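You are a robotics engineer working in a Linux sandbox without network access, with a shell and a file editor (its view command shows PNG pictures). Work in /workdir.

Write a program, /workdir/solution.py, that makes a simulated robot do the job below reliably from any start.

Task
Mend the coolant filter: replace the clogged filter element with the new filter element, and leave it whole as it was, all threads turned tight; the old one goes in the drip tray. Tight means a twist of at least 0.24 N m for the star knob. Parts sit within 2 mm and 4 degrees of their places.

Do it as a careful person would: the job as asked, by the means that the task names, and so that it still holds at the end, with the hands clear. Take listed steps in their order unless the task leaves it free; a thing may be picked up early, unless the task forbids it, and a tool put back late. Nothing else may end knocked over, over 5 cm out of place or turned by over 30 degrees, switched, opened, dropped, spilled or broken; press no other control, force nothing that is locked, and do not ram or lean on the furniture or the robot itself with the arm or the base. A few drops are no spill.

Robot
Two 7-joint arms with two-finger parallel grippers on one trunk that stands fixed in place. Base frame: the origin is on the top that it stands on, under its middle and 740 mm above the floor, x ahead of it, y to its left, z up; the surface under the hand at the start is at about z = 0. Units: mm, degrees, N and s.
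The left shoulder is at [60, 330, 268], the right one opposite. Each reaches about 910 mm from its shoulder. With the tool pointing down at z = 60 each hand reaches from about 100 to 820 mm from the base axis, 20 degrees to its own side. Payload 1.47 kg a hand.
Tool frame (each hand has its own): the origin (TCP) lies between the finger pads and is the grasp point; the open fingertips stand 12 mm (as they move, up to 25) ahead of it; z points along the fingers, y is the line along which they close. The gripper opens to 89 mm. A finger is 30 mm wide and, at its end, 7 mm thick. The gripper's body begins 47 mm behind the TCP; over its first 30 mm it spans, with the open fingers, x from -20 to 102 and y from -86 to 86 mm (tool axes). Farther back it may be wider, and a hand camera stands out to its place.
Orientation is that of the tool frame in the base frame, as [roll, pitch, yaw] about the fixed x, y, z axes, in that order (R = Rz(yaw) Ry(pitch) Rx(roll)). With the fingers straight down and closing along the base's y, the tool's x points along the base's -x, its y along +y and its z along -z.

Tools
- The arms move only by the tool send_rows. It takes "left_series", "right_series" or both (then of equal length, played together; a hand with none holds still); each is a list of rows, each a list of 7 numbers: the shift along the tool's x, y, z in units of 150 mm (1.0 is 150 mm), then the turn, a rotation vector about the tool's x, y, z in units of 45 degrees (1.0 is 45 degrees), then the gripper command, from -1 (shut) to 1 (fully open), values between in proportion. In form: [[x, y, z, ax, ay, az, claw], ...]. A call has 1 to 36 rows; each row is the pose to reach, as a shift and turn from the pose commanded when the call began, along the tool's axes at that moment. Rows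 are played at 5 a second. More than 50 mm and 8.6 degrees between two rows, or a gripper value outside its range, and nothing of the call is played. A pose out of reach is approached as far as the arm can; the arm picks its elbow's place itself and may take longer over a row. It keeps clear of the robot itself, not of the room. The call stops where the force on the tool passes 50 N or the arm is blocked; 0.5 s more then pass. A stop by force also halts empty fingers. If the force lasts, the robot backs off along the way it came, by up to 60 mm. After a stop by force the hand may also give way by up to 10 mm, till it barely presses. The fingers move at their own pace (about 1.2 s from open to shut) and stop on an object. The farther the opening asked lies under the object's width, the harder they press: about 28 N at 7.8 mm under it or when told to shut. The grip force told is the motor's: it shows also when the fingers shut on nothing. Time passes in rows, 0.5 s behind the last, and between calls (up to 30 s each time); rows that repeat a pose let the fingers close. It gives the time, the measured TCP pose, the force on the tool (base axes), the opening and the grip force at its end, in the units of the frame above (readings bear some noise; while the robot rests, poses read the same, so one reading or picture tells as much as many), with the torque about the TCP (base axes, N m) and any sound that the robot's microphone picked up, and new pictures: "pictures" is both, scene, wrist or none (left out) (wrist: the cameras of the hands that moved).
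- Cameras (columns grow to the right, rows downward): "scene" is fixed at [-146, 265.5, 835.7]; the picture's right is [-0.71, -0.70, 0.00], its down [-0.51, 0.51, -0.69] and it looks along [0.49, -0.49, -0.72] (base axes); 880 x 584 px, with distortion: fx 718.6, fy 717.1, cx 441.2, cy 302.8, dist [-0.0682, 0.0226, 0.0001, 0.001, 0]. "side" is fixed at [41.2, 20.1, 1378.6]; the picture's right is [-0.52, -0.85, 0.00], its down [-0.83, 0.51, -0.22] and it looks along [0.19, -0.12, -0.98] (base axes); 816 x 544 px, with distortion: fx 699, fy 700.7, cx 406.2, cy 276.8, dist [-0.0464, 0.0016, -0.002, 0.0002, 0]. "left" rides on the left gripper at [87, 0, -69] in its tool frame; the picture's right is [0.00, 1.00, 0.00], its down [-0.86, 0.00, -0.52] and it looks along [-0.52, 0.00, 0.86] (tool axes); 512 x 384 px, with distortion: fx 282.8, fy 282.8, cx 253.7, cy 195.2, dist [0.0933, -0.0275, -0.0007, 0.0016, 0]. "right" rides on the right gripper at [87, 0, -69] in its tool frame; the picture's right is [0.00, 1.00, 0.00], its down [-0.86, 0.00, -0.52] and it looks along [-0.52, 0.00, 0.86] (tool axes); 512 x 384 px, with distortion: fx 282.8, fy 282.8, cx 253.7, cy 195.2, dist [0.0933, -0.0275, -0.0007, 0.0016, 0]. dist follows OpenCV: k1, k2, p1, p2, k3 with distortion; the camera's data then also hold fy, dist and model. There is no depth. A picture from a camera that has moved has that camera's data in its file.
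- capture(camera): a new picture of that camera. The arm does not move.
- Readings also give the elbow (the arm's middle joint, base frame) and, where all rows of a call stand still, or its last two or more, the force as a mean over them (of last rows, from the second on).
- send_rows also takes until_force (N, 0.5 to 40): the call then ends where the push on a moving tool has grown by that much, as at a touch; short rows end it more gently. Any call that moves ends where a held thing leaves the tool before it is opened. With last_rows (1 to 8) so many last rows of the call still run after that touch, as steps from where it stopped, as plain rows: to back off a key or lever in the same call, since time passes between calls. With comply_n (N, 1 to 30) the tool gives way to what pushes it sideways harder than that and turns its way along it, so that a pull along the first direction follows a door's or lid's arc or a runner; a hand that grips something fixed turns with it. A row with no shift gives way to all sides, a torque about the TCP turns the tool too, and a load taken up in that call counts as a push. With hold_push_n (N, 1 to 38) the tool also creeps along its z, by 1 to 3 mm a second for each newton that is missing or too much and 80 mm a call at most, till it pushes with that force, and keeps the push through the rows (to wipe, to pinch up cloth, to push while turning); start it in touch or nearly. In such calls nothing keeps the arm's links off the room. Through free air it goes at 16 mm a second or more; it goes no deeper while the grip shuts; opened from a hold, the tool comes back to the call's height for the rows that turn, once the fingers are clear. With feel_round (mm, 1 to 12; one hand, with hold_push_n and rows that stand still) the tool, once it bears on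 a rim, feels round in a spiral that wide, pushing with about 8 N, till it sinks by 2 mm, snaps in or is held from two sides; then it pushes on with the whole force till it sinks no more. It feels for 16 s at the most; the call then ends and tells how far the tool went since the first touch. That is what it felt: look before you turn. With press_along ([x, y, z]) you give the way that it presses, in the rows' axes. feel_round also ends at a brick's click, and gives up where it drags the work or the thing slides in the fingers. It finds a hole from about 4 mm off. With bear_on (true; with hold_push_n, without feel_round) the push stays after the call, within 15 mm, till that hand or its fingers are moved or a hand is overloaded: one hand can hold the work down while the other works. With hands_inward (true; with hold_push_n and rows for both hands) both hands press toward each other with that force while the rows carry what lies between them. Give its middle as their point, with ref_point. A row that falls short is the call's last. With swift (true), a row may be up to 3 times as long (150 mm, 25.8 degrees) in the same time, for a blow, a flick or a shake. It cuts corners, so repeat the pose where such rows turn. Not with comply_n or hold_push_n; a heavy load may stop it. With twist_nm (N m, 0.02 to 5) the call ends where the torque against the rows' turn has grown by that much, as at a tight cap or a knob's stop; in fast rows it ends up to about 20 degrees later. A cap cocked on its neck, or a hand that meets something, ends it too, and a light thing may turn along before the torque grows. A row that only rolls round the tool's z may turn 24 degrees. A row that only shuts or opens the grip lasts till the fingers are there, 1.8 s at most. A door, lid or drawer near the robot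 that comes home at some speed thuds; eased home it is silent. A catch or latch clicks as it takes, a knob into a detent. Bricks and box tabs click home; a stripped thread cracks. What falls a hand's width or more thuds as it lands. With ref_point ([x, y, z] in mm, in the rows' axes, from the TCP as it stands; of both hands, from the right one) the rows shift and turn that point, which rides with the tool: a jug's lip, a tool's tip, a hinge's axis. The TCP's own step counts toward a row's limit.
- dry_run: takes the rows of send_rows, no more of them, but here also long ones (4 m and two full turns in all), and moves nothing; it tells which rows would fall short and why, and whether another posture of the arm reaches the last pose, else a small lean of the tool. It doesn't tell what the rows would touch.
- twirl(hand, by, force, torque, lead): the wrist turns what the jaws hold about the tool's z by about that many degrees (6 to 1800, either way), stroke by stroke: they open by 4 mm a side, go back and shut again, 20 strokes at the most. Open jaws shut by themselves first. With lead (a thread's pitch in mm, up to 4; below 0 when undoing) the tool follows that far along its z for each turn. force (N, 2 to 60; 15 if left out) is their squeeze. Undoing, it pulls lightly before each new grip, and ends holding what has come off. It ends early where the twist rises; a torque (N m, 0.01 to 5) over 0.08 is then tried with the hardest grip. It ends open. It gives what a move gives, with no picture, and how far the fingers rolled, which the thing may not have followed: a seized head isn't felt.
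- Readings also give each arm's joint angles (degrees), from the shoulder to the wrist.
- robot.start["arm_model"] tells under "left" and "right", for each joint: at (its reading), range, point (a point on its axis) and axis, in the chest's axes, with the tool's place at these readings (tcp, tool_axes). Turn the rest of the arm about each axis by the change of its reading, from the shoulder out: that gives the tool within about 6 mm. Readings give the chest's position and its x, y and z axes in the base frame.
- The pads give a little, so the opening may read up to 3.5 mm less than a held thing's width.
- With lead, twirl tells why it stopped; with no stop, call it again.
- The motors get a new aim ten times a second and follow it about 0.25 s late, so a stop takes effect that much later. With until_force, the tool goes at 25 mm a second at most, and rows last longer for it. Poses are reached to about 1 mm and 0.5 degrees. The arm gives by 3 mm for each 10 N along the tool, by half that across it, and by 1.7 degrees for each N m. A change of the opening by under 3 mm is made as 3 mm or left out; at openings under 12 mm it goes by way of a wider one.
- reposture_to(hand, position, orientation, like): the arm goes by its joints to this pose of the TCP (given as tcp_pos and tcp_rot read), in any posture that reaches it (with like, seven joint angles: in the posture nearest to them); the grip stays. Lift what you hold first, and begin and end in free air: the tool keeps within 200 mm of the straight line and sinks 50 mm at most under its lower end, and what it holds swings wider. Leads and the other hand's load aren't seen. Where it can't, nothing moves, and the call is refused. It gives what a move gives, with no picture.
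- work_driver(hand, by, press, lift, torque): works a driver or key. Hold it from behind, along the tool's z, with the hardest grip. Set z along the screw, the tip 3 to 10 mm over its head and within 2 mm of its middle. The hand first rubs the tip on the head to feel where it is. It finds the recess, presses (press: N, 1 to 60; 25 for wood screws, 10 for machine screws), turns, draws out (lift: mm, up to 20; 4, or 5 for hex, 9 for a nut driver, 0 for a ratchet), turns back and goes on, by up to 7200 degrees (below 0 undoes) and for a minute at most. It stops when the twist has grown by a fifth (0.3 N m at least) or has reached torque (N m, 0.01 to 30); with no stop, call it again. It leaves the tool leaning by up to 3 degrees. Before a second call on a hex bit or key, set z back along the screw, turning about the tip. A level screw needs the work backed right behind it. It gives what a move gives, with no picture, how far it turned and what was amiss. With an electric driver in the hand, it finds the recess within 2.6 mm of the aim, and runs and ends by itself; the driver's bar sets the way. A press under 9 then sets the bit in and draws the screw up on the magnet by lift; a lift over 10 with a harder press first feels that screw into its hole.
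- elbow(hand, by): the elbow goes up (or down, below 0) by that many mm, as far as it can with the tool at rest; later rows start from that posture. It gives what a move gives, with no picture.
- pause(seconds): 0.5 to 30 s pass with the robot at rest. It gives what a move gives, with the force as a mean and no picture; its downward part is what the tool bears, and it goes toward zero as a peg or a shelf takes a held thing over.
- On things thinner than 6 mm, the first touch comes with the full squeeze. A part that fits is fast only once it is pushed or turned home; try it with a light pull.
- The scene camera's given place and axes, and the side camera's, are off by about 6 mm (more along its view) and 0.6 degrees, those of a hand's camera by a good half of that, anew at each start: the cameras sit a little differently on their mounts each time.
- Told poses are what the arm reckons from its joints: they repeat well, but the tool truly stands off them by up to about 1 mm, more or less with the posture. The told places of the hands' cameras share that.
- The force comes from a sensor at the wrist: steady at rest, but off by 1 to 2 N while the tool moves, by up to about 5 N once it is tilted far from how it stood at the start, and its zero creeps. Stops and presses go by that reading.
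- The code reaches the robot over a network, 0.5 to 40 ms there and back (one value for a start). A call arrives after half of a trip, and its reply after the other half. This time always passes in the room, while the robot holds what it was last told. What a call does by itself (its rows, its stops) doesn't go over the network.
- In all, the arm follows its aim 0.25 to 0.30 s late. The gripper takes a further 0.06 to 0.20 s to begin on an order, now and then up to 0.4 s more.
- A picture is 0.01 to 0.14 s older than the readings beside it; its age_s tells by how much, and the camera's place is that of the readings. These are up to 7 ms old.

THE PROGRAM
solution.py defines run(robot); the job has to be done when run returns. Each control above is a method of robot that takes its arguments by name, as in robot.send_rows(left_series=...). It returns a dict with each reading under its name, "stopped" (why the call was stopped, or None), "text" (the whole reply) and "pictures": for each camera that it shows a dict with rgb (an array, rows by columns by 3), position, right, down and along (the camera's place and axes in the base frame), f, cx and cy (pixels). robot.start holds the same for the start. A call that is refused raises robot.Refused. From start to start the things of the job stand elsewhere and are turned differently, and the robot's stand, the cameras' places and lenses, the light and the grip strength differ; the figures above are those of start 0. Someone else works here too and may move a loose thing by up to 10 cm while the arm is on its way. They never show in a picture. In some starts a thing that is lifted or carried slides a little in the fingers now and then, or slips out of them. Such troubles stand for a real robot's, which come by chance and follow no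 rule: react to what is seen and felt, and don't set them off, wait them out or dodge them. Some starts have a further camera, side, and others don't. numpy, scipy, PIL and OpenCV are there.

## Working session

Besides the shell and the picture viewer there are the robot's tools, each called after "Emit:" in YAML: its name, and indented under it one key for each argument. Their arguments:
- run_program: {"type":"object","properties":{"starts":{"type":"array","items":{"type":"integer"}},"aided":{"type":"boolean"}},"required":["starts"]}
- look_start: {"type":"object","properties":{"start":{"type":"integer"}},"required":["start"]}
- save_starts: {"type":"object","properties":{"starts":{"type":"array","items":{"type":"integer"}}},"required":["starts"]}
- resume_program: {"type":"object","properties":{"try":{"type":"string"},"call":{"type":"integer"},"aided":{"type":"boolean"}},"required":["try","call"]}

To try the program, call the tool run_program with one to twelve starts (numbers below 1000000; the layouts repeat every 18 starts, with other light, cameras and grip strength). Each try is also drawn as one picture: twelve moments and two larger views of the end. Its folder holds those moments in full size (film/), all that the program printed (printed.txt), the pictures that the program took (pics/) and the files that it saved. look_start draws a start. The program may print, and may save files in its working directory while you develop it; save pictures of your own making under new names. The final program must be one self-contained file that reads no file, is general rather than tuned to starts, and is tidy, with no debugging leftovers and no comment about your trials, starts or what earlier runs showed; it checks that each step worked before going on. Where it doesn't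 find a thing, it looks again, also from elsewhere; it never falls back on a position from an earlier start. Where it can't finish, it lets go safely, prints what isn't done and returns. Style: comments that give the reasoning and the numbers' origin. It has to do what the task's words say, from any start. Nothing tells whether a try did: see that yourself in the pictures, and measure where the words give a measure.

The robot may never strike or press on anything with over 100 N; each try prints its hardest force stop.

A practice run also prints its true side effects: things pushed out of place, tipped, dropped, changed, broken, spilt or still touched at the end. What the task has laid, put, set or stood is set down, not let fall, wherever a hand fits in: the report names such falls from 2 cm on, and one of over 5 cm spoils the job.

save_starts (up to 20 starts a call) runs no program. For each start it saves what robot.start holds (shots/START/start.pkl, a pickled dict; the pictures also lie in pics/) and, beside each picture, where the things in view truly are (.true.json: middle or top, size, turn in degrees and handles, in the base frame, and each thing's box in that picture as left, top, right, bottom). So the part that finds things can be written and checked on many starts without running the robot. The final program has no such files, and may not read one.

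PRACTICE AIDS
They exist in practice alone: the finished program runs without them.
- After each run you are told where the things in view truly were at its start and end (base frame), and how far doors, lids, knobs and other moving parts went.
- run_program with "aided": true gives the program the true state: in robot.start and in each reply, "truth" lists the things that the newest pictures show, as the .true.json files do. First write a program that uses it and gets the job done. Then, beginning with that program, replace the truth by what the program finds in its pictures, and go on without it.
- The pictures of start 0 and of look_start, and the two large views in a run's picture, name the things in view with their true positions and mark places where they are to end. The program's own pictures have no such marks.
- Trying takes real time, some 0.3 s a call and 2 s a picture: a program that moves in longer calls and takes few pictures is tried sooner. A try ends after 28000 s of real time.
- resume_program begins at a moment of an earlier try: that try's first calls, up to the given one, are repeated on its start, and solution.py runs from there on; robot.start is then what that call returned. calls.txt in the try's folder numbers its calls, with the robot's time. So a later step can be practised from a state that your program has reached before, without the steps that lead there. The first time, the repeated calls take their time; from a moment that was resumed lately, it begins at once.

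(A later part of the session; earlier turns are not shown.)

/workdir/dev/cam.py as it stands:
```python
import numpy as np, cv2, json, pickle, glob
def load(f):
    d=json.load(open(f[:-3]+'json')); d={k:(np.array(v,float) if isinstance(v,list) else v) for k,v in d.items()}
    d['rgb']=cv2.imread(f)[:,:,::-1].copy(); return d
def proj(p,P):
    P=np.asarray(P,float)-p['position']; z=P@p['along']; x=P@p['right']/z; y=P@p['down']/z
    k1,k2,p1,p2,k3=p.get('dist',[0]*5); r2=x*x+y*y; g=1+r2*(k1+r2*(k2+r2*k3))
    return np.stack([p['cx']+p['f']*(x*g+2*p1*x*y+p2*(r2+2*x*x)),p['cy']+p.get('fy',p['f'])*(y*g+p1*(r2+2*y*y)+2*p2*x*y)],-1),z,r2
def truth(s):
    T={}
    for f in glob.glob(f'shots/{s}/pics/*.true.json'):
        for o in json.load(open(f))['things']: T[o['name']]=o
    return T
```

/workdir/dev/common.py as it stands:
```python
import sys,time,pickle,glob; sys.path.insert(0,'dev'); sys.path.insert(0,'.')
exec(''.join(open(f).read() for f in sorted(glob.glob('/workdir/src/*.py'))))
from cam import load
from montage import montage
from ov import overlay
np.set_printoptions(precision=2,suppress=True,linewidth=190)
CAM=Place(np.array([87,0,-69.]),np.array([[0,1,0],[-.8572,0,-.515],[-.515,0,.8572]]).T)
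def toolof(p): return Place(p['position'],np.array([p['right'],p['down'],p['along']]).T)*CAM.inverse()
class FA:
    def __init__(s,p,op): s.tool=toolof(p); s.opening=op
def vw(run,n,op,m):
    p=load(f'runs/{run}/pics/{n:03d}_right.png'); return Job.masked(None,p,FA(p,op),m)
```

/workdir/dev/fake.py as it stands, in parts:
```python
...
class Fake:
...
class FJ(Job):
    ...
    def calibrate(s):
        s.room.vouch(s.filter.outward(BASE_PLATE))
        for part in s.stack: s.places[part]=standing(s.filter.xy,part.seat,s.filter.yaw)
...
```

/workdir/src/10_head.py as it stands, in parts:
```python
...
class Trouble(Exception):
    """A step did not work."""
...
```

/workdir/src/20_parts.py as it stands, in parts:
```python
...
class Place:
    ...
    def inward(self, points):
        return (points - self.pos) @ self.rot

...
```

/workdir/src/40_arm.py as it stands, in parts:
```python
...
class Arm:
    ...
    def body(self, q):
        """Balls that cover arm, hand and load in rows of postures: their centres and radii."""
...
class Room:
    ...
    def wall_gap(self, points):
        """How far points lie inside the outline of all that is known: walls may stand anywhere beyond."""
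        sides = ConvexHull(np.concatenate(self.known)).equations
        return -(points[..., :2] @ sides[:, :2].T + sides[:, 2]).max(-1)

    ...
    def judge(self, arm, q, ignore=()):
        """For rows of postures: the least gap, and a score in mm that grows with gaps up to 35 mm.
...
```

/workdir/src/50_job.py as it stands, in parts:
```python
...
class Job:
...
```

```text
truly, at the end (base frame, mm): new filter element middle [180.0, -10.0, 64.0], turned 165.0 degrees; filter housing middle [180.0, -10.0, 71.0], turned -110.0 degrees; sealing collar middle [180.0, -10.0, 117.0], turned -90.0 degrees; star knob middle [180.0, -10.0, 132.0], turned -106.0 degrees; clogged filter element middle [452.0, -397.0, 32.0], turned -70.0 degrees; tray top [459.0, -401.0, 4.0], turned -66.0 degrees; leaflet middle [522.0, 75.0, 133.0], turned -87.0 degrees
SING = True P(160.3 130.1 0.0 y-0 t0.0) q[ 63  14  15 128  -5  39   2]
  regard_load  = ([ 0.8  0.  -0.6 -0.5] 0.92) TRUEdiff [1.4 0.6 0. ] tilt 0
 lift HOUSING = None P(-0.4 -0.2 78.2 y80 t0.2) op 58.1
> thread call 162
 regard_load  = ([-0.1  0.2  0.3 -0.4] 0.91) TRUEdiff [2.  0.5 0.2] tilt 0
  #168 send_rows t480 P(179.5 -11.1 108.2 y60 t0.1) op 58.1 F [0.2 0.8 0.4] stopped in row 35 TOUCH 
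 lower P(179.6 -11.2 108.2 y60 t0.2) = 0.00 
 let_go = P(179.2 -11.2 30.0 y-20 t0.1) 
> pick COLLAR call 170
      SEEN filter housing [180.0, -10.0, 71.0] tilt 0 None
 reach_for COLLAR = True P(331.0 30.8 0.0 y-0 t0.0) q[ 52  17   1 133  -1  30  -6]
  regard_load  = ([-0.9  0.1  0.5  2.3] 0.87) TRUEdiff [ 1.7 -0.1 -0.5] tilt 0
 lift COLLAR = None P(-0.4 0.1 26.9 y60 t0.4) op 21.6
> thread call 181
 regard_load  = ([-0.7 -0.3  1.3 -2. ] 0.91) TRUEdiff [ 2.6  0.2 -0.5] tilt 0
  #186 send_rows t507 P(179.4 -10.7 154.2 y60 t0.6) op 21.6 F [0.1 0.3 0.3] stopped in row 6 TOUCH 
  #187 send_rows t509 P(179.4 -10.7 154.2 y60 t0.6) op 21.6 F [-0.2 -0.2  1.3] stopped in row 3 TOUCH 
 lower P(179.3 -10.8 138.9 y60 t0.4) = 15.30 
 #188 send_rows t512 P(178.7 -11.7 139.0 y60 t0.3) op 21.6 F [-0.2  0.1  1. ] stopped in row 2 (right hand): it sank and bears again, or is held from two sides ['the right tool went since the first touch: [-0.6, -1.2, -15.5]']
  #189 send_rows t513 P(178.9 -11.3 139.0 y60 t0.3) op 21.6 F [-0.1  0.3  0.6] stopped in row 3 TOUCH 
 lower P(178.7 -11.7 138.9 y60 t0.4) = 0.10 
 let_go = P(178.9 -11.8 112.1 y-0 t0.1) 
> pick KNOB call 191
      SEEN sealing collar [180.0, -10.0, 117.0] tilt 0 None
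 reach_for KNOB = True P(319.2 -102.5 0.0 y44 t0.0) q[ 40   1   2 155   0  24  -2]
  regard_load  = ([-1.5  0.1  0.9  1.2] 0.50) TRUEdiff [ 1.7 -0.3  0. ] tilt 0
 lift KNOB = None P(-1.3 0.4 31.9 y-0 t0.0) op 34.3
> screw_on call 202
 regard_load  = ([ 0.4 -0.3 -0.  -0.1] 0.95) TRUEdiff [ 2.  -0.5  0. ] tilt 0
  #207 send_rows t540 P(179.6 -10.4 159.7 y60 t0.0) op 34.3 F [0.1 0.  0.6] stopped in row 5 TOUCH 
 lower P(179.6 -9.9 159.9 y60 t0.0) = -0.20 
 #208 twirl t584 P(180.1 -9.9 157.4 y-121 t0.5) op 51.3 F [0.1 0.  0.2]  ['fingers rolled: 720.0', 'strokes: 5']
 #209 twirl t636 P(179.7 -10.1 155.3 y-121 t0.3) op 51.3 F [ 0.2 -0.1 -0.1]  ['fingers rolled: 720.0', 'strokes: 5']
 #210 twirl t686 P(179.9 -9.5 152.9 y-66 t0.3) op 51.3 F [0.  0.  0.2] the twist at the wrist rose to the torque asked for ['fingers rolled: 499.0', 'strokes: 5']
 > tighten call 210
cpu 16

start 10: the program ran to its end; ended at 420 s after 154 calls; force stops 0; side effects: none; picture: runs/014_start10/film.png
truly, at the start (base frame, mm): new filter element middle [523.0, -256.0, 28.0], turned 141.0 degrees; filter housing middle [347.0, -233.0, 71.0], turned -45.0 degrees; sealing collar middle [347.0, -233.0, 116.0], turned -45.0 degrees; star knob middle [347.0, -233.0, 132.0], turned -45.0 degrees; tray top [770.0, -332.0, 4.0], turned -39.0 degrees; leaflet middle [611.0, -6.0, 133.0], turned -49.0 degrees
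truly, at the end (base frame, mm): new filter element middle [523.0, -256.0, 28.0], turned 141.0 degrees; filter housing middle [410.0, -90.0, 41.0], turned -45.0 degrees; sealing collar middle [311.0, -40.0, 5.0], turned 0.0 degrees; star knob middle [440.0, -391.0, 11.0], turned 90.0 degrees; clogged filter element middle [777.0, -331.0, 32.0], turned -10.0 degrees; tray top [770.0, -332.0, 4.0], turned -39.0 degrees; leaflet middle [611.0, -6.0, 133.0], turned -49.0 degrees
ift HOUSING = None P(-0.7 -0.3 78.0 y20 t0.1) op 58.0
> park call 71
      SEEN pressure plate [347.0, -233.0, 99.0] tilt 0 None
      SEEN clogged filter element [347.0, -233.0, 64.0] tilt 0 None
 regard_load  = ([ 0.5 -0.4 -0.2 -0.4] 0.89) TRUEdiff [ 0.3 -0.   0.4] tilt 0
  #76 send_rows t292 P(411.0 -89.7 78.0 y20 t0.1) op 58.0 F [-0.5 -0.3  0.3] stopped in row 13 TOUCH 
 lower P(410.6 -90.1 78.0 y20 t0.1) = -0.00 
 let_go = P(410.3 -89.4 0.0 y0 t0.1) 
> pick PLATE call 78
      SEEN filter housing [410.0, -90.0, 41.0] tilt 0 None
 reach_for PLATE = True P(346.2 -233.2 92.0 y0 t0.0) q[ 18 -24   0 159   0  45  -2]
  regard_load  = ([-0.2 -0.   0.1  0.6] 0.56) TRUEdiff [ 0.1 -0.3 -0. ] tilt 0
 lift PLATE = None P(-1.1 -0.0 31.2 y20 t0.1) op 18.0
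> park call 88
 regard_load  = ([-1.  -0.6  0.9 -0.8] 0.94) TRUEdiff [ 0.9 -0.5  0.4] tilt 0
  #93 send_rows t318 P(581.5 -400.4 31.3 y-25 t0.3) op 18.0 F [-0.6 -0.3  0.5] stopped in row 14 TOUCH 
 lower P(581.0 -400.4 31.2 y-25 t0.1) = 0.10 
 let_go = P(580.4 -400.1 0.1 y-45 t0.2) 
> pick OLD call 95
 reach_for OLD = True P(346.0 -233.0 36.0 y0 t0.0) q[ 18 -19   1 161   0  39  -2]
  regard_load  = ([-0.6  0.1 -0.2  2.4] 0.61) TRUEdiff [ 0.8 -0.3 -0. ] tilt 0
 lift OLD = None P(-0.7 -0.5 60.4 y20 t0.2) op 41.7
> discard call 105
      SEEN pressure plate [581.0, -400.0, 7.0] tilt 0 None
 regard_load  = ([ 0.5  0.7  0.1 -1.5] 0.93) TRUEdiff [ 1.2  0.5 -0.4] tilt 10
  #110 send_rows t351 P(767.7 -329.7 67.0 y60 t10.2) op 41.7 F [-0.1 -0.6  0.8] stopped in row 27 TOUCH 
 lower P(767.1 -329.5 67.2 y60 t10.2) = -0.23 
 let_go = P(777.7 -330.4 7.4 y40 t10.1) 
> pick NEW call 112
  > search NEW call 116
      SEEN clogged filter element [777.0, -331.0, 32.0] tilt 0 None
 reach_for NEW = False P(524.0 -256.8 0.0 y-0 t0.0) q[  38  -24   -1  117    0   87 -123]
  > search NEW call 123
 reach_for NEW = False P(523.9 -256.6 0.0 y-0 t0.0) q[  38  -24   -1  117   -1   87 -122]
  > search NEW call 130
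 reach_for NEW = False P(524.1 -256.4 0.0 y-0 t0.0) q[  36  -24    0  117    0   87 -123]
  > search NEW call 137
 reach_for NEW = False P(524.0 -256.6 0.0 y-0 t0.0) q[  38  -24   -1  117    0   87 -123]
  > search NEW call 144
 reach_for NEW = False P(524.0 -256.7 0.0 y-0 t0.0) q[  39  -24   -1  117   -1   87 -122]
  > search NEW call 151
 reach_for NEW = False P(524.0 -256.7 0.0 y0 t0.0) q[  36  -24    0  117    0   87 -123]
! pick Trouble the new element could not be gripped
Not done: the new element could not be gripped
cpu 16

start 11: the program ran to its end; ended at 213 s after 37 calls; force stops 0; side effects: none; picture: runs/014_start11/film.png
truly, at the start (base frame, mm): new filter element middle [220.0, -236.0, 28.0], turned 160.0 degrees; filter housing middle [180.0, -110.0, 71.0], turned -90.0 degrees; sealing collar middle [180.0, -110.0, 116.0], turned -90.0 degrees; star knob middle [180.0, -110.0, 132.0], turned -90.0 degrees; tray top [377.0, -464.0, 4.0], turned -88.0 degrees; drip tray middle [377.0, -464.0, 15.0], turned -88.0 degrees; leaflet middle [535.0, -81.0, 133.0], turned -97.0 degrees
truly, at the end (base frame, mm): new filter element middle [220.0, -236.0, 28.0], turned 160.0 degrees; filter housing middle [180.0, -110.0, 71.0], turned -90.0 degrees; sealing collar middle [180.0, -110.0, 117.0], turned -90.0 degrees; star knob middle [408.0, -366.0, 26.0], turned 3.0 degrees; tray top [377.0, -464.0, 4.0], turned -88.0 degrees; leaflet middle [535.0, -81.0, 133.0], turned -97.0 degrees
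> survey call 0
survey = None P(188.4 -102.5 0.0 y0 t0.0)P(373.3 -470.8 0.0 y2 t0.0)P(233.9 -232.9 0.0 y0 t0.0)P(535.0 -80.0 0.0 y-8 t0.0)
> calibrate call 2
      SEEN new filter element [220.0, -236.0, 28.0] tilt 0 None
      SEEN filter housing [180.0, -110.0, 71.0] tilt 0 None
      SEEN sealing collar [180.0, -110.0, 116.0] tilt 0 None
      SEEN star knob [180.0, -110.0, 132.0] tilt 0 None
calibrate = None P(179.2 -110.7 0.0 y0 t0.0)[2.39, 2.46, -1.0, -0.23, 0.35, 0.18]P(179.0 -110.9 121.0 y60 t0.0)
> unscrew call 23
      SEEN drip tray [377.0, -464.0, 15.0] tilt 0 None
 reach_for KNOB = True P(179.3 -110.3 121.0 y60 t0.0) q[ -5 -78  57 159  55  90 -48]
 #31 twirl t98 P(180.1 -110.1 153.7 y-119 t1.2) op 51.1 F [ 0.3  0.3 -0.3]  ['fingers rolled: -720.0', 'strokes: 5']
 #32 twirl t159 P(180.2 -110.6 155.3 y-119 t1.5) op 51.1 F [ 0.3  0.1 -0.2]  ['fingers rolled: -720.0', 'strokes: 5']
 #33 twirl t207 P(180.9 -110.8 163.4 y-78 t1.7) op 34.4 F [ 0.1  0.3 -0.5] it has come off its thread and is still held ['fingers rolled: -580.0', 'strokes: 4']
      MOVED star knob [180.0, -110.0, 145.0] tilt 1 [ 180. -110.  132.]
  regard_load  = ([ 0.7  0.  -0.8  1. ] 0.91) TRUEdiff [ 1.5 -1.1 -1.7] tilt 1
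 lift KNOB = None P(-1.7 1.5 31.1 y0 t1.7) op 34.4
> park call 36
 #37 reposture_to t213 P(305.0 -45.1 449.0 y162 t7.1) op 0.0 F [-0.1  0.1  0. ] stopped (right hand): the held thing left the tool ['heard: thud']
! park Slip star knob slipped out
Not done: star knob slipped out
cpu 5

start 12: the program ran to its end; ended at 430 s after 138 calls; force stops 0; side effects: cf element is still touched; picture: runs/014_start12/film.png
truly, at the start (base frame, mm): new filter element middle [236.0, -122.0, 28.0], turned -60.0 degrees; filter housing middle [230.0, 40.0, 71.0], turned -90.0 degrees; star knob middle [230.0, 40.0, 132.0], turned -90.0 degrees; tray top [549.0, -333.0, 4.0], turned -119.0 degrees; leaflet middle [483.0, 60.0, 133.0], turned -85.0 degrees; drip tray middle [549.0, -333.0, 15.0], turned -119.0 degrees
truly, at the end (base frame, mm): new filter element middle [230.0, 40.0, 64.0], turned -39.0 degrees; pressure plate middle [391.0, -398.0, 7.0], turned -90.0 degrees; filter housing middle [119.0, 111.0, 41.0], turned -90.0 degrees; sealing collar middle [330.0, -67.0, 5.0], turned -90.0 degrees; star knob middle [388.0, -291.0, 11.0], turned 29.0 degrees; tray top [549.0, -333.0, 4.0], turned -119.0 degrees; leaflet middle [483.0, 60.0, 133.0], turned -85.0 degrees
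tilt 0
  #109 send_rows t361 P(549.5 -339.6 64.2 y120 t0.4) op 42.0 F [0.4 0.1 0.5] stopped in row 25 TOUCH 
 lower P(548.9 -339.3 63.9 y120 t0.3) = 0.30 
 let_go = P(549.9 -339.7 4.3 y60 t0.1) 
> pick NEW call 111
 reach_for NEW = True P(235.6 -123.8 0.0 y-0 t0.0) q[ 47 -19   3 168   1  31   9]
  regard_load  = ([ 0.2 -0.  -0.2 -0.3] 0.94) TRUEdiff [ 1.7 -1.1 -0. ] tilt 0
 lift NEW = None P(-0.0 0.6 60.2 y40 t0.4) op 41.6
> thread call 122
 regard_load  = ([ 1.2 -0.4  4.8  1.3] 0.96) TRUEdiff [ 2.4 -0.7  5.2] tilt 0
  #127 send_rows t397 P(230.6 39.7 150.9 y60 t0.4) op 41.6 F [ 0.   0.1 -0.1] stopped in row 30 TOUCH 
  #128 send_rows t400 P(230.1 39.3 132.8 y60 t0.3) op 41.6 F [-0.3 -0.3  0.3] stopped in row 14 TOUCH 
 lower P(230.0 39.5 96.2 y60 t0.4) = 36.60 
 #129 send_rows t405 P(228.9 38.3 103.9 y60 t0.6) op 41.6 F [ 0.1 -0.3  0.5] stopped in row 2 (right hand): it sank and bears again, or is held from two sides ['the right tool went since the first touch: [-0.9, -1.1, -28.8]']
  #130 send_rows t406 P(228.9 38.4 103.9 y60 t0.6) op 41.6 F [-0.1  0.1  0.5] stopped in row 2 TOUCH 
  #131 send_rows t407 P(229.0 38.3 103.9 y60 t0.6) op 41.6 F [-0.2  0.   0.7] stopped in row 3 TOUCH 
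 lower P(228.9 38.3 96.2 y60 t0.4) = 7.70 
 #132 send_rows t412 P(229.1 37.5 103.8 y60 t0.9) op 41.6 F [0.1 0.7 0.4] stopped in row 2 (right hand): it sank and bears again, or is held from two sides ['the right tool went since the first touch: [-0.1, -0.9, -0.2]']
  #133 send_rows t413 P(229.1 37.6 103.8 y60 t0.9) op 41.6 F [0.1 0.3 0.9] stopped in row 2 TOUCH 
  #134 send_rows t414 P(229.3 38.0 103.8 y60 t0.6) op 41.6 F [-0.1  0.2  0.4] stopped in row 4 TOUCH 
 lower P(229.1 37.5 96.2 y60 t0.4) = 7.60 
 #135 send_rows t420 P(229.4 37.6 103.7 y60 t0.8) op 41.6 F [-0.2  0.8  0.5] stopped in row 2 (right hand): it sank and bears again, or is held from two sides ['the right tool went since the first touch: [0.0, -0.4, 0.0]']
  #136 send_rows t421 P(229.4 37.6 103.7 y60 t0.8) op 41.6 F [0.  0.3 0.9] stopped in row 3 TOUCH 
  #137 send_rows t423 P(229.5 38.1 103.7 y60 t0.4) op 41.6 F [0.  0.1 0.4] stopped in row 4 TOUCH 
 lower P(229.4 37.6 96.2 y60 t0.4) = 7.50 
 #138 send_rows t430 P(229.5 37.6 103.5 y61 t0.7) op 41.6 F [-0.1  0.6  0.7] stopped in row 2 (right hand): it sank and bears again, or is held from two sides ['the right tool went since the first touch: [0.0, -0.5, -0.2]']
! thread Trouble the new element does not go down
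Not done: the new element does not go down
cpu 13

start 13: the program ran to its end; ended at 710 s after 237 calls; force stops 0; side effects: none; picture: runs/014_start13/film.png
truly, at the start (base frame, mm): new filter element middle [222.0, 52.0, 28.0], turned 164.0 degrees; filter housing middle [130.0, 140.0, 71.0], turned -90.0 degrees; sealing collar middle [130.0, 140.0, 116.0], turned -90.0 degrees; star knob middle [130.0, 140.0, 132.0], turned -90.0 degrees; tray top [170.0, -114.0, 4.0], turned 116.0 degrees; leaflet middle [502.0, 93.0, 133.0], turned -88.0 degrees
truly, at the end (base frame, mm): new filter element middle [130.0, 140.0, 64.0], turned -175.0 degrees; filter housing middle [130.0, 140.0, 71.0], turned -109.0 degrees; sealing collar middle [130.0, 140.0, 117.0], turned -70.0 degrees; star knob middle [130.0, 140.0, 132.0], turned 41.0 degrees; clogged filter element middle [174.0, -111.0, 32.0], turned -110.0 degrees; tray top [171.0, -114.0, 4.0], turned 116.0 degrees; drip tray middle [171.0, -114.0, 15.0], turned 116.0 degrees; leaflet middle [502.0, 93.0, 133.0], turned -88.0 degrees
oad  = ([ 0.1 -0.   0.2 -0.3] 0.94) TRUEdiff [-1.  -0.2 -0. ] tilt 0
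 lift HOUSING = None P(0.2 -0.1 78.5 y100 t0.3) op 58.0
> thread call 178
      SEEN pressure plate [130.0, 140.0, 99.0] tilt 0 None
 regard_load  = ([ 0.3 -0.6 -0.7 -0.5] 0.91) TRUEdiff [-1.3 -0.1 -0.8] tilt 0
  #184 send_rows t479 P(129.9 141.2 108.3 y80 t0.4) op 58.0 F [ 0.6 -1.3  0.2] stopped in row 35 TOUCH 
 lower P(129.6 141.1 108.5 y80 t0.3) = -0.20 
 let_go = P(130.4 141.5 29.8 y-20 t0.1) 
> pick COLLAR call 186
      SEEN filter housing [130.0, 140.0, 71.0] tilt 0 None
 reach_for COLLAR = True P(339.6 -109.4 0.0 y0 t0.0) q[ 37   4   1 153  -1  24 -21]
  regard_load  = ([-0.6  0.1  0.3  1.6] 0.89) TRUEdiff [ 0.4  0.2 -0.5] tilt 0
 lift COLLAR = None P(-0.6 -0.7 26.8 y60 t0.2) op 21.7
> thread call 197
 regard_load  = ([-0.4  0.1  0.6 -0.8] 0.88) TRUEdiff [-0.1 -0.1  0.4] tilt 0
  #202 send_rows t509 P(130.6 142.1 154.1 y80 t0.2) op 21.7 F [-0.3 -0.5  0.1] stopped in row 6 TOUCH 
  #203 send_rows t510 P(130.6 142.1 154.1 y80 t0.2) op 21.7 F [-0.2 -0.7  0.1] stopped in row 4 TOUCH 
 lower P(130.7 141.9 138.8 y80 t0.2) = 15.30 
 #204 send_rows t514 P(130.1 140.8 138.6 y80 t0.2) op 21.7 F [-0.3 -0.8  0.8] stopped in row 2 (right hand): it sank and bears again, or is held from two sides ['the right tool went since the first touch: [-0.4, -1.2, -15.6]']
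  #205 send_rows t515 P(130.2 141.0 138.6 y80 t0.2) op 21.7 F [-0.2 -0.9  0.6] stopped in row 3 TOUCH 
 lower P(130.1 140.8 138.8 y80 t0.2) = -0.20 
 let_go = P(129.5 140.5 111.8 y20 t0.1) 
> pick KNOB call 207
      SEEN sealing collar [130.0, 140.0, 117.0] tilt 0 None
 reach_for KNOB = True P(322.0 -17.1 0.0 y45 t0.0) q[ 48  11   2 142  -1  27   5]
  regard_load  = ([-1.5 -0.   0.9  0.9] 0.55) TRUEdiff [-0.9  1.1  0. ] tilt 0
 lift KNOB = None P(-0.1 -1.1 31.0 y-1 t0.0) op 34.4
> screw_on call 218
 regard_load  = ([ 0.7  0.3 -0.7  0.4] 0.91) TRUEdiff [-0.8  1.  -0.2] tilt 0
  #223 send_rows t542 P(130.3 141.2 160.0 y80 t0.2) op 34.4 F [-0.5 -0.8 -0.1] stopped in row 5 TOUCH 
 lower P(131.1 141.3 159.0 y79 t0.0) = 1.00 
 #224 twirl t595 P(130.2 139.7 155.9 y79 t0.5) op 51.1 F [-0.2 -0.7  0.1]  ['fingers rolled: 720.0', 'strokes: 6']
 #225 twirl t650 P(130.3 139.6 154.2 y78 t0.5) op 51.1 F [-0.2 -0.6  0.4]  ['fingers rolled: 720.0', 'strokes: 6']
 #226 twirl t701 P(130.3 140.0 151.7 y77 t1.2) op 51.1 F [-0.2 -0.5  0.2] the twist at the wrist rose to the torque asked for ['fingers rolled: 587.0', 'strokes: 6']
 > tighten call 226
cpu 17

start 14: the program ran to its end; ended at 10 s after 3 calls; force stops 0; side effects: none; picture: runs/014_start14/film.png
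truly, at the start (base frame, mm): new filter element middle [132.0, -69.0, 28.0], turned 150.0 degrees; filter housing middle [80.0, 190.0, 71.0], turned -90.0 degrees; sealing collar middle [80.0, 190.0, 116.0], turned -90.0 degrees; star knob middle [80.0, 190.0, 132.0], turned -90.0 degrees; tray top [270.0, -286.0, 4.0], turned -69.0 degrees; leaflet middle [314.0, 316.0, 133.0], turned -87.0 degrees; drip tray middle [270.0, -286.0, 15.0], turned -69.0 degrees
truly, at the end (base frame, mm): new filter element middle [132.0, -69.0, 28.0], turned 150.0 degrees; filter housing middle [80.0, 190.0, 71.0], turned -90.0 degrees; sealing collar middle [80.0, 190.0, 116.0], turned -90.0 degrees; star knob middle [80.0, 190.0, 132.0], turned -90.0 degrees; tray top [270.0, -286.0, 4.0], turned -69.0 degrees
> survey call 0
survey = None P(86.4 205.4 0.0 y0 t0.0)P(261.9 -288.4 0.0 y20 t0.0)P(132.6 -57.4 0.0 y0 t0.0)P(305.0 315.0 0.0 y2 t0.0)
> calibrate call 2
 #3 reposture_to t10 P(216.6 -215.3 492.4 y-116 t6.3) op 88.8 F [-0.3 -0.1  0.4] stopped (right hand): the arm was blocked (forearm on something outside) ['the right forearm leant on something, up to 110 N', 'hardest press of base, trunk or arm so far: 83 N', 'stops so far: 1']
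! calibrate Trouble the arm was stopped on its way
Not done: the arm was stopped on its way
cpu 2

start 15: the program ran to its end; ended at 350 s after 123 calls; force stops 0; side effects: cf plate is still touched; picture: runs/014_start15/film.png
truly, at the start (base frame, mm): new filter element middle [200.0, -134.0, 28.0], turned -22.0 degrees; filter housing middle [180.0, -10.0, 71.0], turned -90.0 degrees; sealing collar middle [180.0, -10.0, 116.0], turned -90.0 degrees; star knob middle [180.0, -10.0, 132.0], turned -90.0 degrees; tray top [472.0, -241.0, 4.0], turned -136.0 degrees; leaflet middle [491.0, 124.0, 133.0], turned -86.0 degrees; drip tray middle [472.0, -241.0, 15.0], turned -136.0 degrees
truly, at the end (base frame, mm): new filter element middle [200.0, -134.0, 28.0], turned -22.0 degrees; pressure plate middle [190.0, 100.0, 157.0], turned -89.0 degrees; filter housing middle [320.0, -331.0, 41.0], turned -136.0 degrees; sealing collar middle [341.0, -169.0, 5.0], turned -90.0 degrees; star knob middle [309.0, -79.0, 11.0], turned -104.0 degrees; clogged filter element middle [180.0, -10.0, 64.0], turned -90.0 degrees; tray top [472.0, -241.0, 4.0], turned -136.0 degrees; leaflet middle [491.0, 124.0, 133.0], turned -86.0 degrees
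ift HOUSING = None P(-0.8 -1.7 78.9 y60 t0.3) op 57.5
> park call 71
 regard_load  = ([-1.1  0.4  0.   0.1] 0.98) TRUEdiff [-0.3  0.4  0.1] tilt 0
  #76 send_rows t275 P(320.8 -331.6 78.8 y15 t0.4) op 57.5 F [ 0.3 -0.2  0.1] stopped in row 12 TOUCH 
 lower P(320.8 -331.3 78.9 y15 t0.3) = -0.10 
 let_go = P(320.1 -330.4 -0.1 y-45 t0.1) 
> pick PLATE call 78
      SEEN pressure plate [180.0, -10.0, 99.0] tilt 0 None
      SEEN filter housing [320.0, -331.0, 41.0] tilt 0 None
      SEEN clogged filter element [180.0, -10.0, 64.0] tilt 0 None
 reach_for PLATE = True P(179.7 -10.0 92.0 y0 t0.0) q[ 66 -15   3 152   1  44   9]
  regard_load  = ([-0.6 -0.1  0.6  1. ] 0.66) TRUEdiff [0.5 0.7 0. ] tilt 0
 lift PLATE = None P(-0.3 -0.9 31.0 y60 t0.2) op 17.9
> park call 88
 regard_load  = ([ 0.3 -0.   1.2  1.8] 0.91) TRUEdiff [-0.1 -0.1  3.8] tilt 0
  #93 send_rows t302 P(300.5 9.4 34.9 y15 t0.3) op 17.7 F [ 0.2 -0.8  0.9] stopped in row 10 TOUCH 
  #94 send_rows t303 P(300.3 9.3 34.8 y15 t0.3) op 17.7 F [ 0.2 -0.7  0.6] stopped in row 4 TOUCH 
 lower P(300.5 9.3 31.0 y15 t0.2) = 3.80 
 regard_load  = ([ 0.1 -0.4  3.   1.1] 0.95) TRUEdiff [0.3 0.1 3.9] tilt 0
  #100 send_rows t313 P(111.1 110.2 34.6 y60 t0.2) op 17.7 F [ 0.6 -0.2  0.5] stopped in row 10 TOUCH 
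  #101 send_rows t314 P(111.1 110.4 34.6 y60 t0.2) op 17.7 F [ 0.2 -0.5  0.6] stopped in row 3 TOUCH 
 lower P(110.8 109.8 31.0 y60 t0.2) = 3.60 
 regard_load  = ([ 0.3 -0.2  2.9  2. ] 0.95) TRUEdiff [ 0.7 -0.7  3.6] tilt 0
  #107 send_rows t325 P(341.1 -0.2 34.5 y60 t0.2) op 17.7 F [ 0.3 -0.3  0.7] stopped in row 11 TOUCH 
  #108 send_rows t326 P(341.1 -0.1 34.5 y60 t0.2) op 17.7 F [ 0.4 -0.3  0.5] stopped in row 4 TOUCH 
 lower P(340.8 -0.2 31.0 y60 t0.2) = 3.50 
 regard_load  = ([2.  0.6 2.2 1.9] 0.95) TRUEdiff [1.9 0.  3.8] tilt 0
  #114 send_rows t337 P(151.0 100.4 34.5 y105 t0.1) op 17.7 F [ 0.5 -0.1  0.3] stopped in row 10 TOUCH 
  #115 send_rows t338 P(150.9 100.6 34.5 y105 t0.1) op 17.7 F [ 0.4 -0.6  0.4] stopped in row 4 TOUCH 
 lower P(150.7 100.5 31.0 y105 t0.2) = 3.50 
 regard_load  = ([-0.1 -0.3  4.1 -1.9] 0.87) TRUEdiff [ 0.5 -0.5  3.2] tilt 0
  #121 send_rows t348 P(191.2 99.7 34.5 y60 t0.2) op 17.7 F [ 0.2 -0.5  0.4] stopped in row 9 TOUCH 
  #122 send_rows t349 P(191.2 99.8 34.5 y60 t0.2) op 17.7 F [ 0.2 -0.6  0.4] stopped in row 4 TOUCH 
 lower P(190.8 99.8 31.0 y60 t0.2) = 3.50 
! park Trouble the pressure plate could not be set down
Not done: the pressure plate could not be set down
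cpu 12

start 16: the program ran to its end; ended at 711 s after 230 calls; force stops 0; side effects: none; picture: runs/014_start16/film.png
truly, at the start (base frame, mm): new filter element middle [210.0, -85.0, 28.0], turned -175.0 degrees; filter housing middle [180.0, 40.0, 71.0], turned -90.0 degrees; sealing collar middle [180.0, 40.0, 116.0], turned -90.0 degrees; star knob middle [180.0, 40.0, 132.0], turned -90.0 degrees; tray top [396.0, -367.0, 4.0], turned -67.0 degrees; leaflet middle [482.0, 87.0, 133.0], turned -86.0 degrees; drip tray middle [396.0, -367.0, 15.0], turned -67.0 degrees
truly, at the end (base frame, mm): new filter element middle [180.0, 40.0, 64.0], turned -114.0 degrees; filter housing middle [180.0, 40.0, 71.0], turned -95.0 degrees; sealing collar middle [180.0, 40.0, 117.0], turned -69.0 degrees; star knob middle [180.0, 40.0, 132.0], turned -83.0 degrees; clogged filter element middle [394.0, -365.0, 32.0], turned -130.0 degrees; tray top [396.0, -367.0, 4.0], turned -67.0 degrees; leaflet middle [482.0, 87.0, 133.0], turned -86.0 degrees
32 163  18  36 -18]
  regard_load  = ([ 1.  -0.  -0.6 -0.4] 0.90) TRUEdiff [-1.2 -0.6 -0. ] tilt 0
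 lift HOUSING = None P(-0.8 0.1 78.1 y40 t0.1) op 57.6
> thread call 163
      SEEN pressure plate [180.0, 40.0, 99.0] tilt 0 None
 regard_load  = ([ 0.3  0.8 -0.1 -0.6] 0.91) TRUEdiff [-1.1  0.1  0.3] tilt 0
  #169 send_rows t482 P(180.7 41.8 108.3 y80 t0.1) op 57.6 F [0.  0.1 0. ] stopped in row 36 TOUCH 
 lower P(180.9 41.4 108.1 y80 t0.1) = 0.20 
 let_go = P(180.7 41.2 30.2 y40 t0.0) 
> pick COLLAR call 171
      SEEN filter housing [180.0, 40.0, 71.0] tilt 0 None
 reach_for COLLAR = True P(310.2 90.1 0.0 y0 t0.0) q[ 58  23   1 124   0  34   0]
  regard_load  = ([-1.  -0.1  1.   0.2] 0.84) TRUEdiff [-0.2 -1.1 -0.5] tilt 0
 lift COLLAR = None P(-0.7 0.8 27.0 y60 t0.5) op 21.6
> thread call 182
 regard_load  = ([-0.4  0.1  0.4 -0.4] 0.84) TRUEdiff [ 0.3 -0.5  0.2] tilt 0
  #187 send_rows t510 P(180.3 41.8 154.3 y80 t0.5) op 21.6 F [-0.1  0.   0.2] stopped in row 6 TOUCH 
  #188 send_rows t511 P(180.4 41.7 154.2 y80 t0.5) op 21.6 F [-0.2  0.   0.1] stopped in row 4 TOUCH 
 lower P(180.2 41.8 139.0 y80 t0.5) = 15.20 
 #189 send_rows t516 P(180.1 40.5 139.1 y80 t1.1) op 21.6 F [ 0.  -0.3  1. ] stopped in row 2 (right hand): it sank and bears again, or is held from two sides ['the right tool went since the first touch: [-0.4, -1.0, -15.1]']
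  #190 send_rows t516 P(180.2 41.0 139.0 y80 t1.1) op 21.6 F [-0.2 -0.1  0.5] stopped in row 3 TOUCH 
 lower P(180.1 40.5 139.0 y80 t0.5) = 0.00 
 let_go = P(180.8 39.7 112.0 y20 t0.6) 
> pick KNOB call 192
      SEEN sealing collar [180.0, 40.0, 117.0] tilt 0 None
 reach_for KNOB = True P(312.7 -28.2 0.0 y45 t0.0) q[ 49   8   1 145   0  27   5]
  regard_load  = ([-1.  -0.   0.6  0.5] 0.60) TRUEdiff [-1.4 -0.3  0. ] tilt 0
 lift KNOB = None P(0.7 0.3 30.9 y0 t0.1) op 34.5
> screw_on call 203
 regard_load  = ([-0.5  0.8 -0.1  0.2] 0.98) TRUEdiff [-1.1 -0.   0.3] tilt 0
  #208 send_rows t544 P(179.9 40.5 159.0 y80 t0.1) op 34.5 F [-0.4  0.5 -0.1] stopped in row 5 TOUCH 
 lower P(180.5 40.2 158.9 y80 t0.1) = 0.10 
 #209 twirl t597 P(180.0 40.3 156.3 y80 t0.9) op 51.3 F [-0.2  0.   0.1]  ['fingers rolled: 720.0', 'strokes: 6']
 #210 twirl t653 P(179.9 40.8 154.6 y80 t1.1) op 51.3 F [-0.2 -0.1 -0.1]  ['fingers rolled: 720.0', 'strokes: 6']
 #211 twirl t695 P(179.6 40.5 151.3 y-43 t0.9) op 51.3 F [ 0.   0.  -0.3] the twist at the wrist rose to the torque asked for ['fingers rolled: 518.0', 'strokes: 5']
 > tighten call 211
cpu 16

start 17: the program ran to its end; ended at 407 s after 142 calls; force stops 0; side effects: none; picture: runs/014_start17/film.png
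truly, at the start (base frame, mm): new filter element middle [230.0, -129.0, 28.0], turned 137.0 degrees; filter housing middle [276.0, -233.0, 71.0], turned -45.0 degrees; sealing collar middle [276.0, -233.0, 116.0], turned -45.0 degrees; star knob middle [276.0, -233.0, 132.0], turned -45.0 degrees; tray top [735.0, -401.0, 4.0], turned -47.0 degrees; leaflet middle [412.0, -35.0, 133.0], turned -41.0 degrees
truly, at the end (base frame, mm): new filter element middle [276.0, -233.0, 64.0], turned 96.0 degrees; pressure plate middle [356.0, -220.0, 10.0], turned 144.0 degrees; filter housing middle [531.0, -420.0, 41.0], turned -90.0 degrees; sealing collar middle [372.0, -470.0, 5.0], turned -90.0 degrees; star knob middle [410.0, -359.0, 11.0], turned -90.0 degrees; clogged filter element middle [728.0, -393.0, 32.0], turned 115.0 degrees; tray top [735.0, -401.0, 4.0], turned -47.0 degrees; leaflet middle [412.0, -35.0, 133.0], turned -41.0 degrees
nd_rows t278 P(531.1 -419.9 77.6 y-25 t0.2) op 58.0 F [1.2 0.2 0.6] stopped in row 13 TOUCH 
 lower P(530.0 -420.0 77.8 y-25 t0.0) = -0.20 
 let_go = P(531.3 -420.0 -0.2 y-45 t0.2) 
> pick PLATE call 77
      SEEN filter housing [531.0, -420.0, 41.0] tilt 0 None
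 reach_for PLATE = True P(274.0 -233.9 92.0 y0 t0.0) q[  0 -46  28 170  24  56 -14]
  regard_load  = ([ 0.  -0.  -0.1 -0.1] 0.60) TRUEdiff [ 2.5 -0.2  0. ] tilt 0
 lift PLATE = None P(-1.0 0.4 31.5 y20 t0.1) op 17.9
> park call 87
 regard_load  = ([0.3 1.  0.  1.5] 0.90) TRUEdiff [ 2.2  0.3 -0.3] tilt 0
  #92 send_rows t305 P(421.8 -270.1 31.2 y-25 t0.2) op 17.9 F [0.9 0.2 1. ] stopped in row 13 TOUCH 
 lower P(421.0 -270.0 31.5 y-25 t0.1) = -0.30 
 let_go = P(420.8 -270.1 -0.3 y-45 t0.1) 
> pick OLD call 94
 reach_for OLD = True P(274.4 -233.7 36.0 y0 t0.0) q[ -1 -42  32 172  28  49 -15]
  regard_load  = ([-1.5  0.1  0.4  2.5] 0.63) TRUEdiff [2.1 0.2 0. ] tilt 0
 lift OLD = None P(-0.8 0.2 60.1 y20 t0.2) op 41.6
> discard call 104
 regard_load  = ([ 2.2 -0.5  0.  -0.3] 0.94) TRUEdiff [ 3.3 -0.8  0.4] tilt 0
  #109 send_rows t339 P(730.8 -393.2 64.0 y180 t0.2) op 41.6 F [1.1 0.  1.3] stopped in row 26 TOUCH 
 lower P(730.5 -392.6 64.1 y-180 t0.2) = -0.10 
 let_go = P(731.6 -392.8 3.9 y160 t0.1) 
> pick NEW call 111
      SEEN pressure plate [423.0, -271.0, 7.0] tilt 0 None
 reach_for NEW = True P(229.1 -130.1 0.0 y-0 t0.0) q[ -5 -40  66 166  54  47 -48]
  regard_load  = ([-0.2  0.   0.2 -0.6] 0.96) TRUEdiff [1.7 1.1 0. ] tilt 0
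 lift NEW = None P(-0.6 -0.6 59.5 y60 t0.2) op 42.1
> thread call 122
 regard_load  = ([-0.4  0.8  0.   0.3] 0.93) TRUEdiff [2.3 0.7 0.9] tilt 0
  #127 send_rows t377 P(276.1 -233.6 143.6 y20 t0.6) op 42.1 F [0.8 0.1 0.4] stopped in row 35 TOUCH 
  #128 send_rows t384 P(274.7 -233.2 96.2 y20 t0.3) op 42.1 F [ 0.4 -0.1  1.1] stopped in row 35 TOUCH 
 lower P(276.0 -233.5 95.5 y20 t0.2) = 0.70 
 let_go = P(274.2 -232.9 36.7 y-40 t0.2) 
> pick PLATE call 130
      SEEN new filter element [276.0, -233.0, 64.0] tilt 0 None
 reach_for PLATE = True P(421.8 -270.6 0.0 y-0 t0.0) q[  8   5   1 150   0  25  70]
  regard_load  = ([-0.9 -0.   1.   1.4] 0.94) TRUEdiff [ 1.6 -0.8  0. ] tilt 0
 lift PLATE = None P(0.2 1.3 30.7 y-60 t0.0) op 17.7
> thread call 141
 #142 reposture_to t408 P(342.1 -236.2 241.4 y-19 t2.0) op 0.0 F [1.  0.2 0.6] stopped (right hand): the held thing left the tool ['heard: thud']
! thread Slip pressure plate slipped out
Not done: pressure plate slipped out
cpu 13
```

```bash
cd /workdir; grep -h "MOVED" runs/014_start*/printed.txt | grep -v "star knob \[.*14[0-9].0\]" | head -30; grep -c REFUSED runs/014_start*/printed.txt; cat runs/014_start14/calls.txt | cut -c1-400; python3 - <<'E'
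import pickle
d=pickle.load(open('/workdir/shots/14/start.pkl','rb'))
print({k:v for k,v in d.items() if 'joint' in k or 'elbow' in k or 'tcp' in k})
E
```

```text
      MOVED filter housing [287.0, -283.0, 41.0] tilt 0 [ 331. -210.   41.]
runs/014_start10/printed.txt:0
runs/014_start11/printed.txt:0
runs/014_start12/printed.txt:0
runs/014_start13/printed.txt:5
runs/014_start14/printed.txt:0
runs/014_start15/printed.txt:0
runs/014_start16/printed.txt:0
runs/014_start17/printed.txt:0
runs/014_start6/printed.txt:0
runs/014_start7/printed.txt:0
runs/014_start8/printed.txt:0
runs/014_start9/printed.txt:0
1 3.7 s reposture_to
2 6.0 s reposture_to
3 9.6 s reposture_to
{'left_tcp_pos': [357.9, 159.2, 382.7], 'left_tcp_rot': [180.0, 0.0, 180.0], 'left_joint angles': [67.3, -29.0, -26.7, 115.1, -12.6, 91.2, -136.7], 'left_elbow': [42.8, 431.9, 547.0], 'right_tcp_pos': [326.1, -330.3, 357.3], 'right_tcp_rot': [-179.9, 0.0, 179.9], 'right_joint angles': [-49.1, -49.9, 28.2, 129.1, 21.2, 96.7, 152.7], 'right_elbow': [-48.1, -167.2, 492.2]}
```

View /workdir/runs/014_start14/film.png

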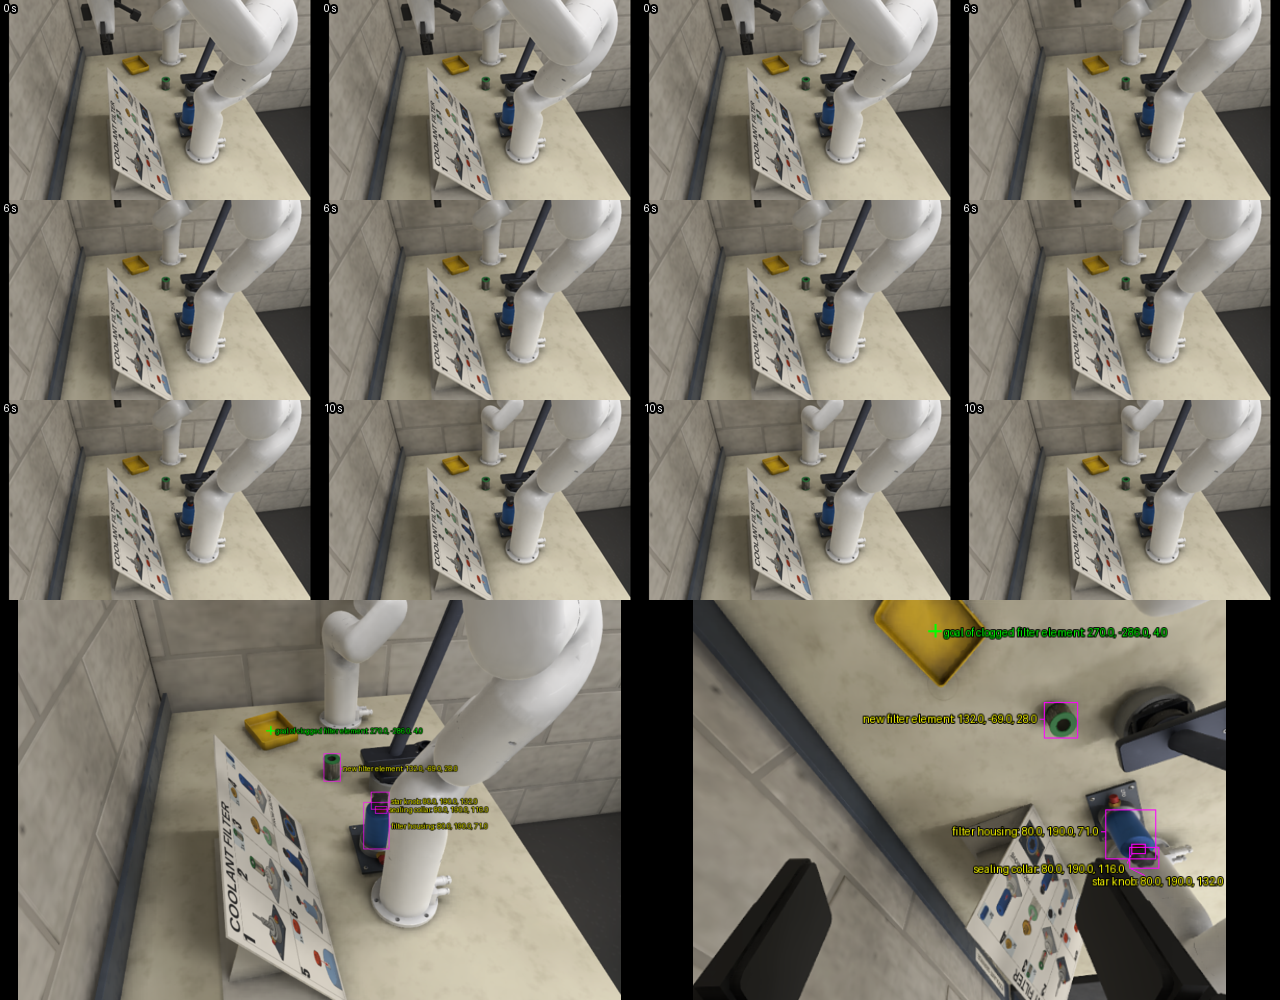

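```bash
cd /workdir; cp solution.py /tmp/sol_keep.py; cat > solution.py <<'E'
def run(robot):
    print({k:v for k,v in robot.start.items() if 'joint' in k or 'elbow' in k or 'tcp' in k})
    print(robot.start['text'])
E
cat > dev/t_f3.py <<'E'
__name__='x'
exec(open('dev/fake.py').read())
rb=Fake(14)
class J(FJ):
    masked=Job.masked
    def survey(s): s.log=[]; Job.survey(s)
    def look(s): raise Trouble('stop')
j=J(rb); rb.job=j
f=Fake.reposture_to
def g(s,hand,position,orientation,like):
    arm=j.arm if hand=='right' else j.idle
    qs=np.linspace(arm.joints,like,7); c,r=arm.body(qs); p=s.bench.inward(c)
    print(hand,np.round(position),np.round(like),'\n   wall',(665+p[...,1]-r).min(1).round(),(665+p[...,1]-r).argmin(1),'hull',(j.room.wall_gap(c)-r).min(1).round(),'gap',j.room.judge(arm,qs)[0].round())
    return f(s,hand,position,orientation,like)
Fake.reposture_to=g
j.survey()
try: Job.calibrate(j)
except Trouble as e: print(e)
E
python3 dev/t_f3.py
```

```text
left [238. 206. 652.] [  6.  -5.  22.  36.   4. 148. -80.] 
   wall [548. 561. 573. 576. 568. 567. 578.] [19 19 19 25 25 25 25] hull [-21.   1.  17.  32.  48.  56.  52.] gap [105. 136. 140. 143. 146. 148. 149.]
left [244. 146. 540.] [ 45. -26.   0.  87.   0. 119.   0.] 
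   wall [578. 556. 541. 533. 530. 532. 538.] [25 25 25 25 25 25 25] hull [52. 54. 57. 60. 54. 34. 13.] gap [149. 148. 146. 144. 142. 139. 135.]
right [ 199. -209.  570.] [120. -47. -21.  84. -21. 134. 133.] 
   wall [  43.   24.   21.  -49. -109. -130. -100.] [0 0 0 2 5 5 5] hull [ -21.   19.   14.  -54. -114. -135. -126.] gap [ 51. 107. 109. 110. 111. 111. 112.]
right [ 84. 165. 330.] [87.  3.  0. 96. -0. 80.  0.] 
   wall [-100.  -81.  -53.  -20.   18.   59.   82.] [5 5 5 5 5 5 0] hull [-126.  -99.  -66.  -29.   11.   53.   60.] gap [112. 122.  96.  33.  32.  59.  40.]
stop
```

Emit:
resume_program:
  try: "014_start14"
  call: 3

```text
start 14: the program ran to its end; ended at 10 s after 0 calls; force stops 0; side effects: none; picture: runs/015_start14/film.png
truly, at the start (base frame, mm): new filter element middle [132.0, -69.0, 28.0], turned 150.0 degrees; filter housing middle [80.0, 190.0, 71.0], turned -90.0 degrees; sealing collar middle [80.0, 190.0, 116.0], turned -90.0 degrees; star knob middle [80.0, 190.0, 132.0], turned -90.0 degrees; tray top [270.0, -286.0, 4.0], turned -69.0 degrees; leaflet middle [314.0, 316.0, 133.0], turned -87.0 degrees; drip tray middle [270.0, -286.0, 15.0], turned -69.0 degrees
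truly, at the end (base frame, mm): new filter element middle [132.0, -69.0, 28.0], turned 150.0 degrees; filter housing middle [80.0, 190.0, 71.0], turned -90.0 degrees; sealing collar middle [80.0, 190.0, 116.0], turned -90.0 degrees; star knob middle [80.0, 190.0, 132.0], turned -90.0 degrees; tray top [270.0, -286.0, 4.0], turned -69.0 degrees
{'left_tcp_pos': [243.7, 146.4, 540.2], 'left_tcp_rot': [-179.9, -0.1, -44.9], 'left_joint angles': [44.0, -25.8, 0.5, 87.1, 0.2, 118.5, -0.3], 'left_elbow': [1.9, 385.1, 554.9], 'right_tcp_pos': [216.7, -215.5, 492.6], 'right_tcp_rot': [-174.9, 3.7, -116.0], 'right_joint angles': [14.3, -48.1, 9.0, 109.8, 5.9, 111.6, 139.3], 'right_elbow': [-120.1, -367.1, 502.1]}
time_s: 9.6
left_tcp_pos: [243.7, 146.4, 540.2]
left_tcp_rot: [-179.9, -0.1, -44.9]
left_wrist_force: [-0.1, 0.1, -0.2]
left_torque: [-0.02, -0.01, 0.0]
left_opening: 88.8
left_grasp_force: 0.1
left_joint angles: [44.0, -25.8, 0.5, 87.1, 0.2, 118.5, -0.3]
left_elbow: [1.9, 385.1, 554.9]
right_tcp_pos: [216.7, -215.5, 492.6]
right_tcp_rot: [-174.9, 3.7, -116.0]
right_wrist_force: [-0.3, -0.1, 0.4]
right_torque: [0.0, -0.03, 0.0]
right_opening: 88.8
right_grasp_force: 0.1
right_joint angles: [14.3, -48.1, 9.0, 109.8, 5.9, 111.6, 139.3]
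right_elbow: [-120.1, -367.1, 502.1]
the right forearm leant on something, up to 110 N
chest position: [-0.2, 0.1, 267.9]
chest axes: [[1.0, 0.0, 0.0], [0.0, 1.0, 0.0], [0.0, 0.0, 1.0]]
hardest press of base, trunk or arm so far: 83 N
stops so far: 1
stopped (right hand): the arm was blocked (forearm on something outside); the commanded pose is now the measured one
```

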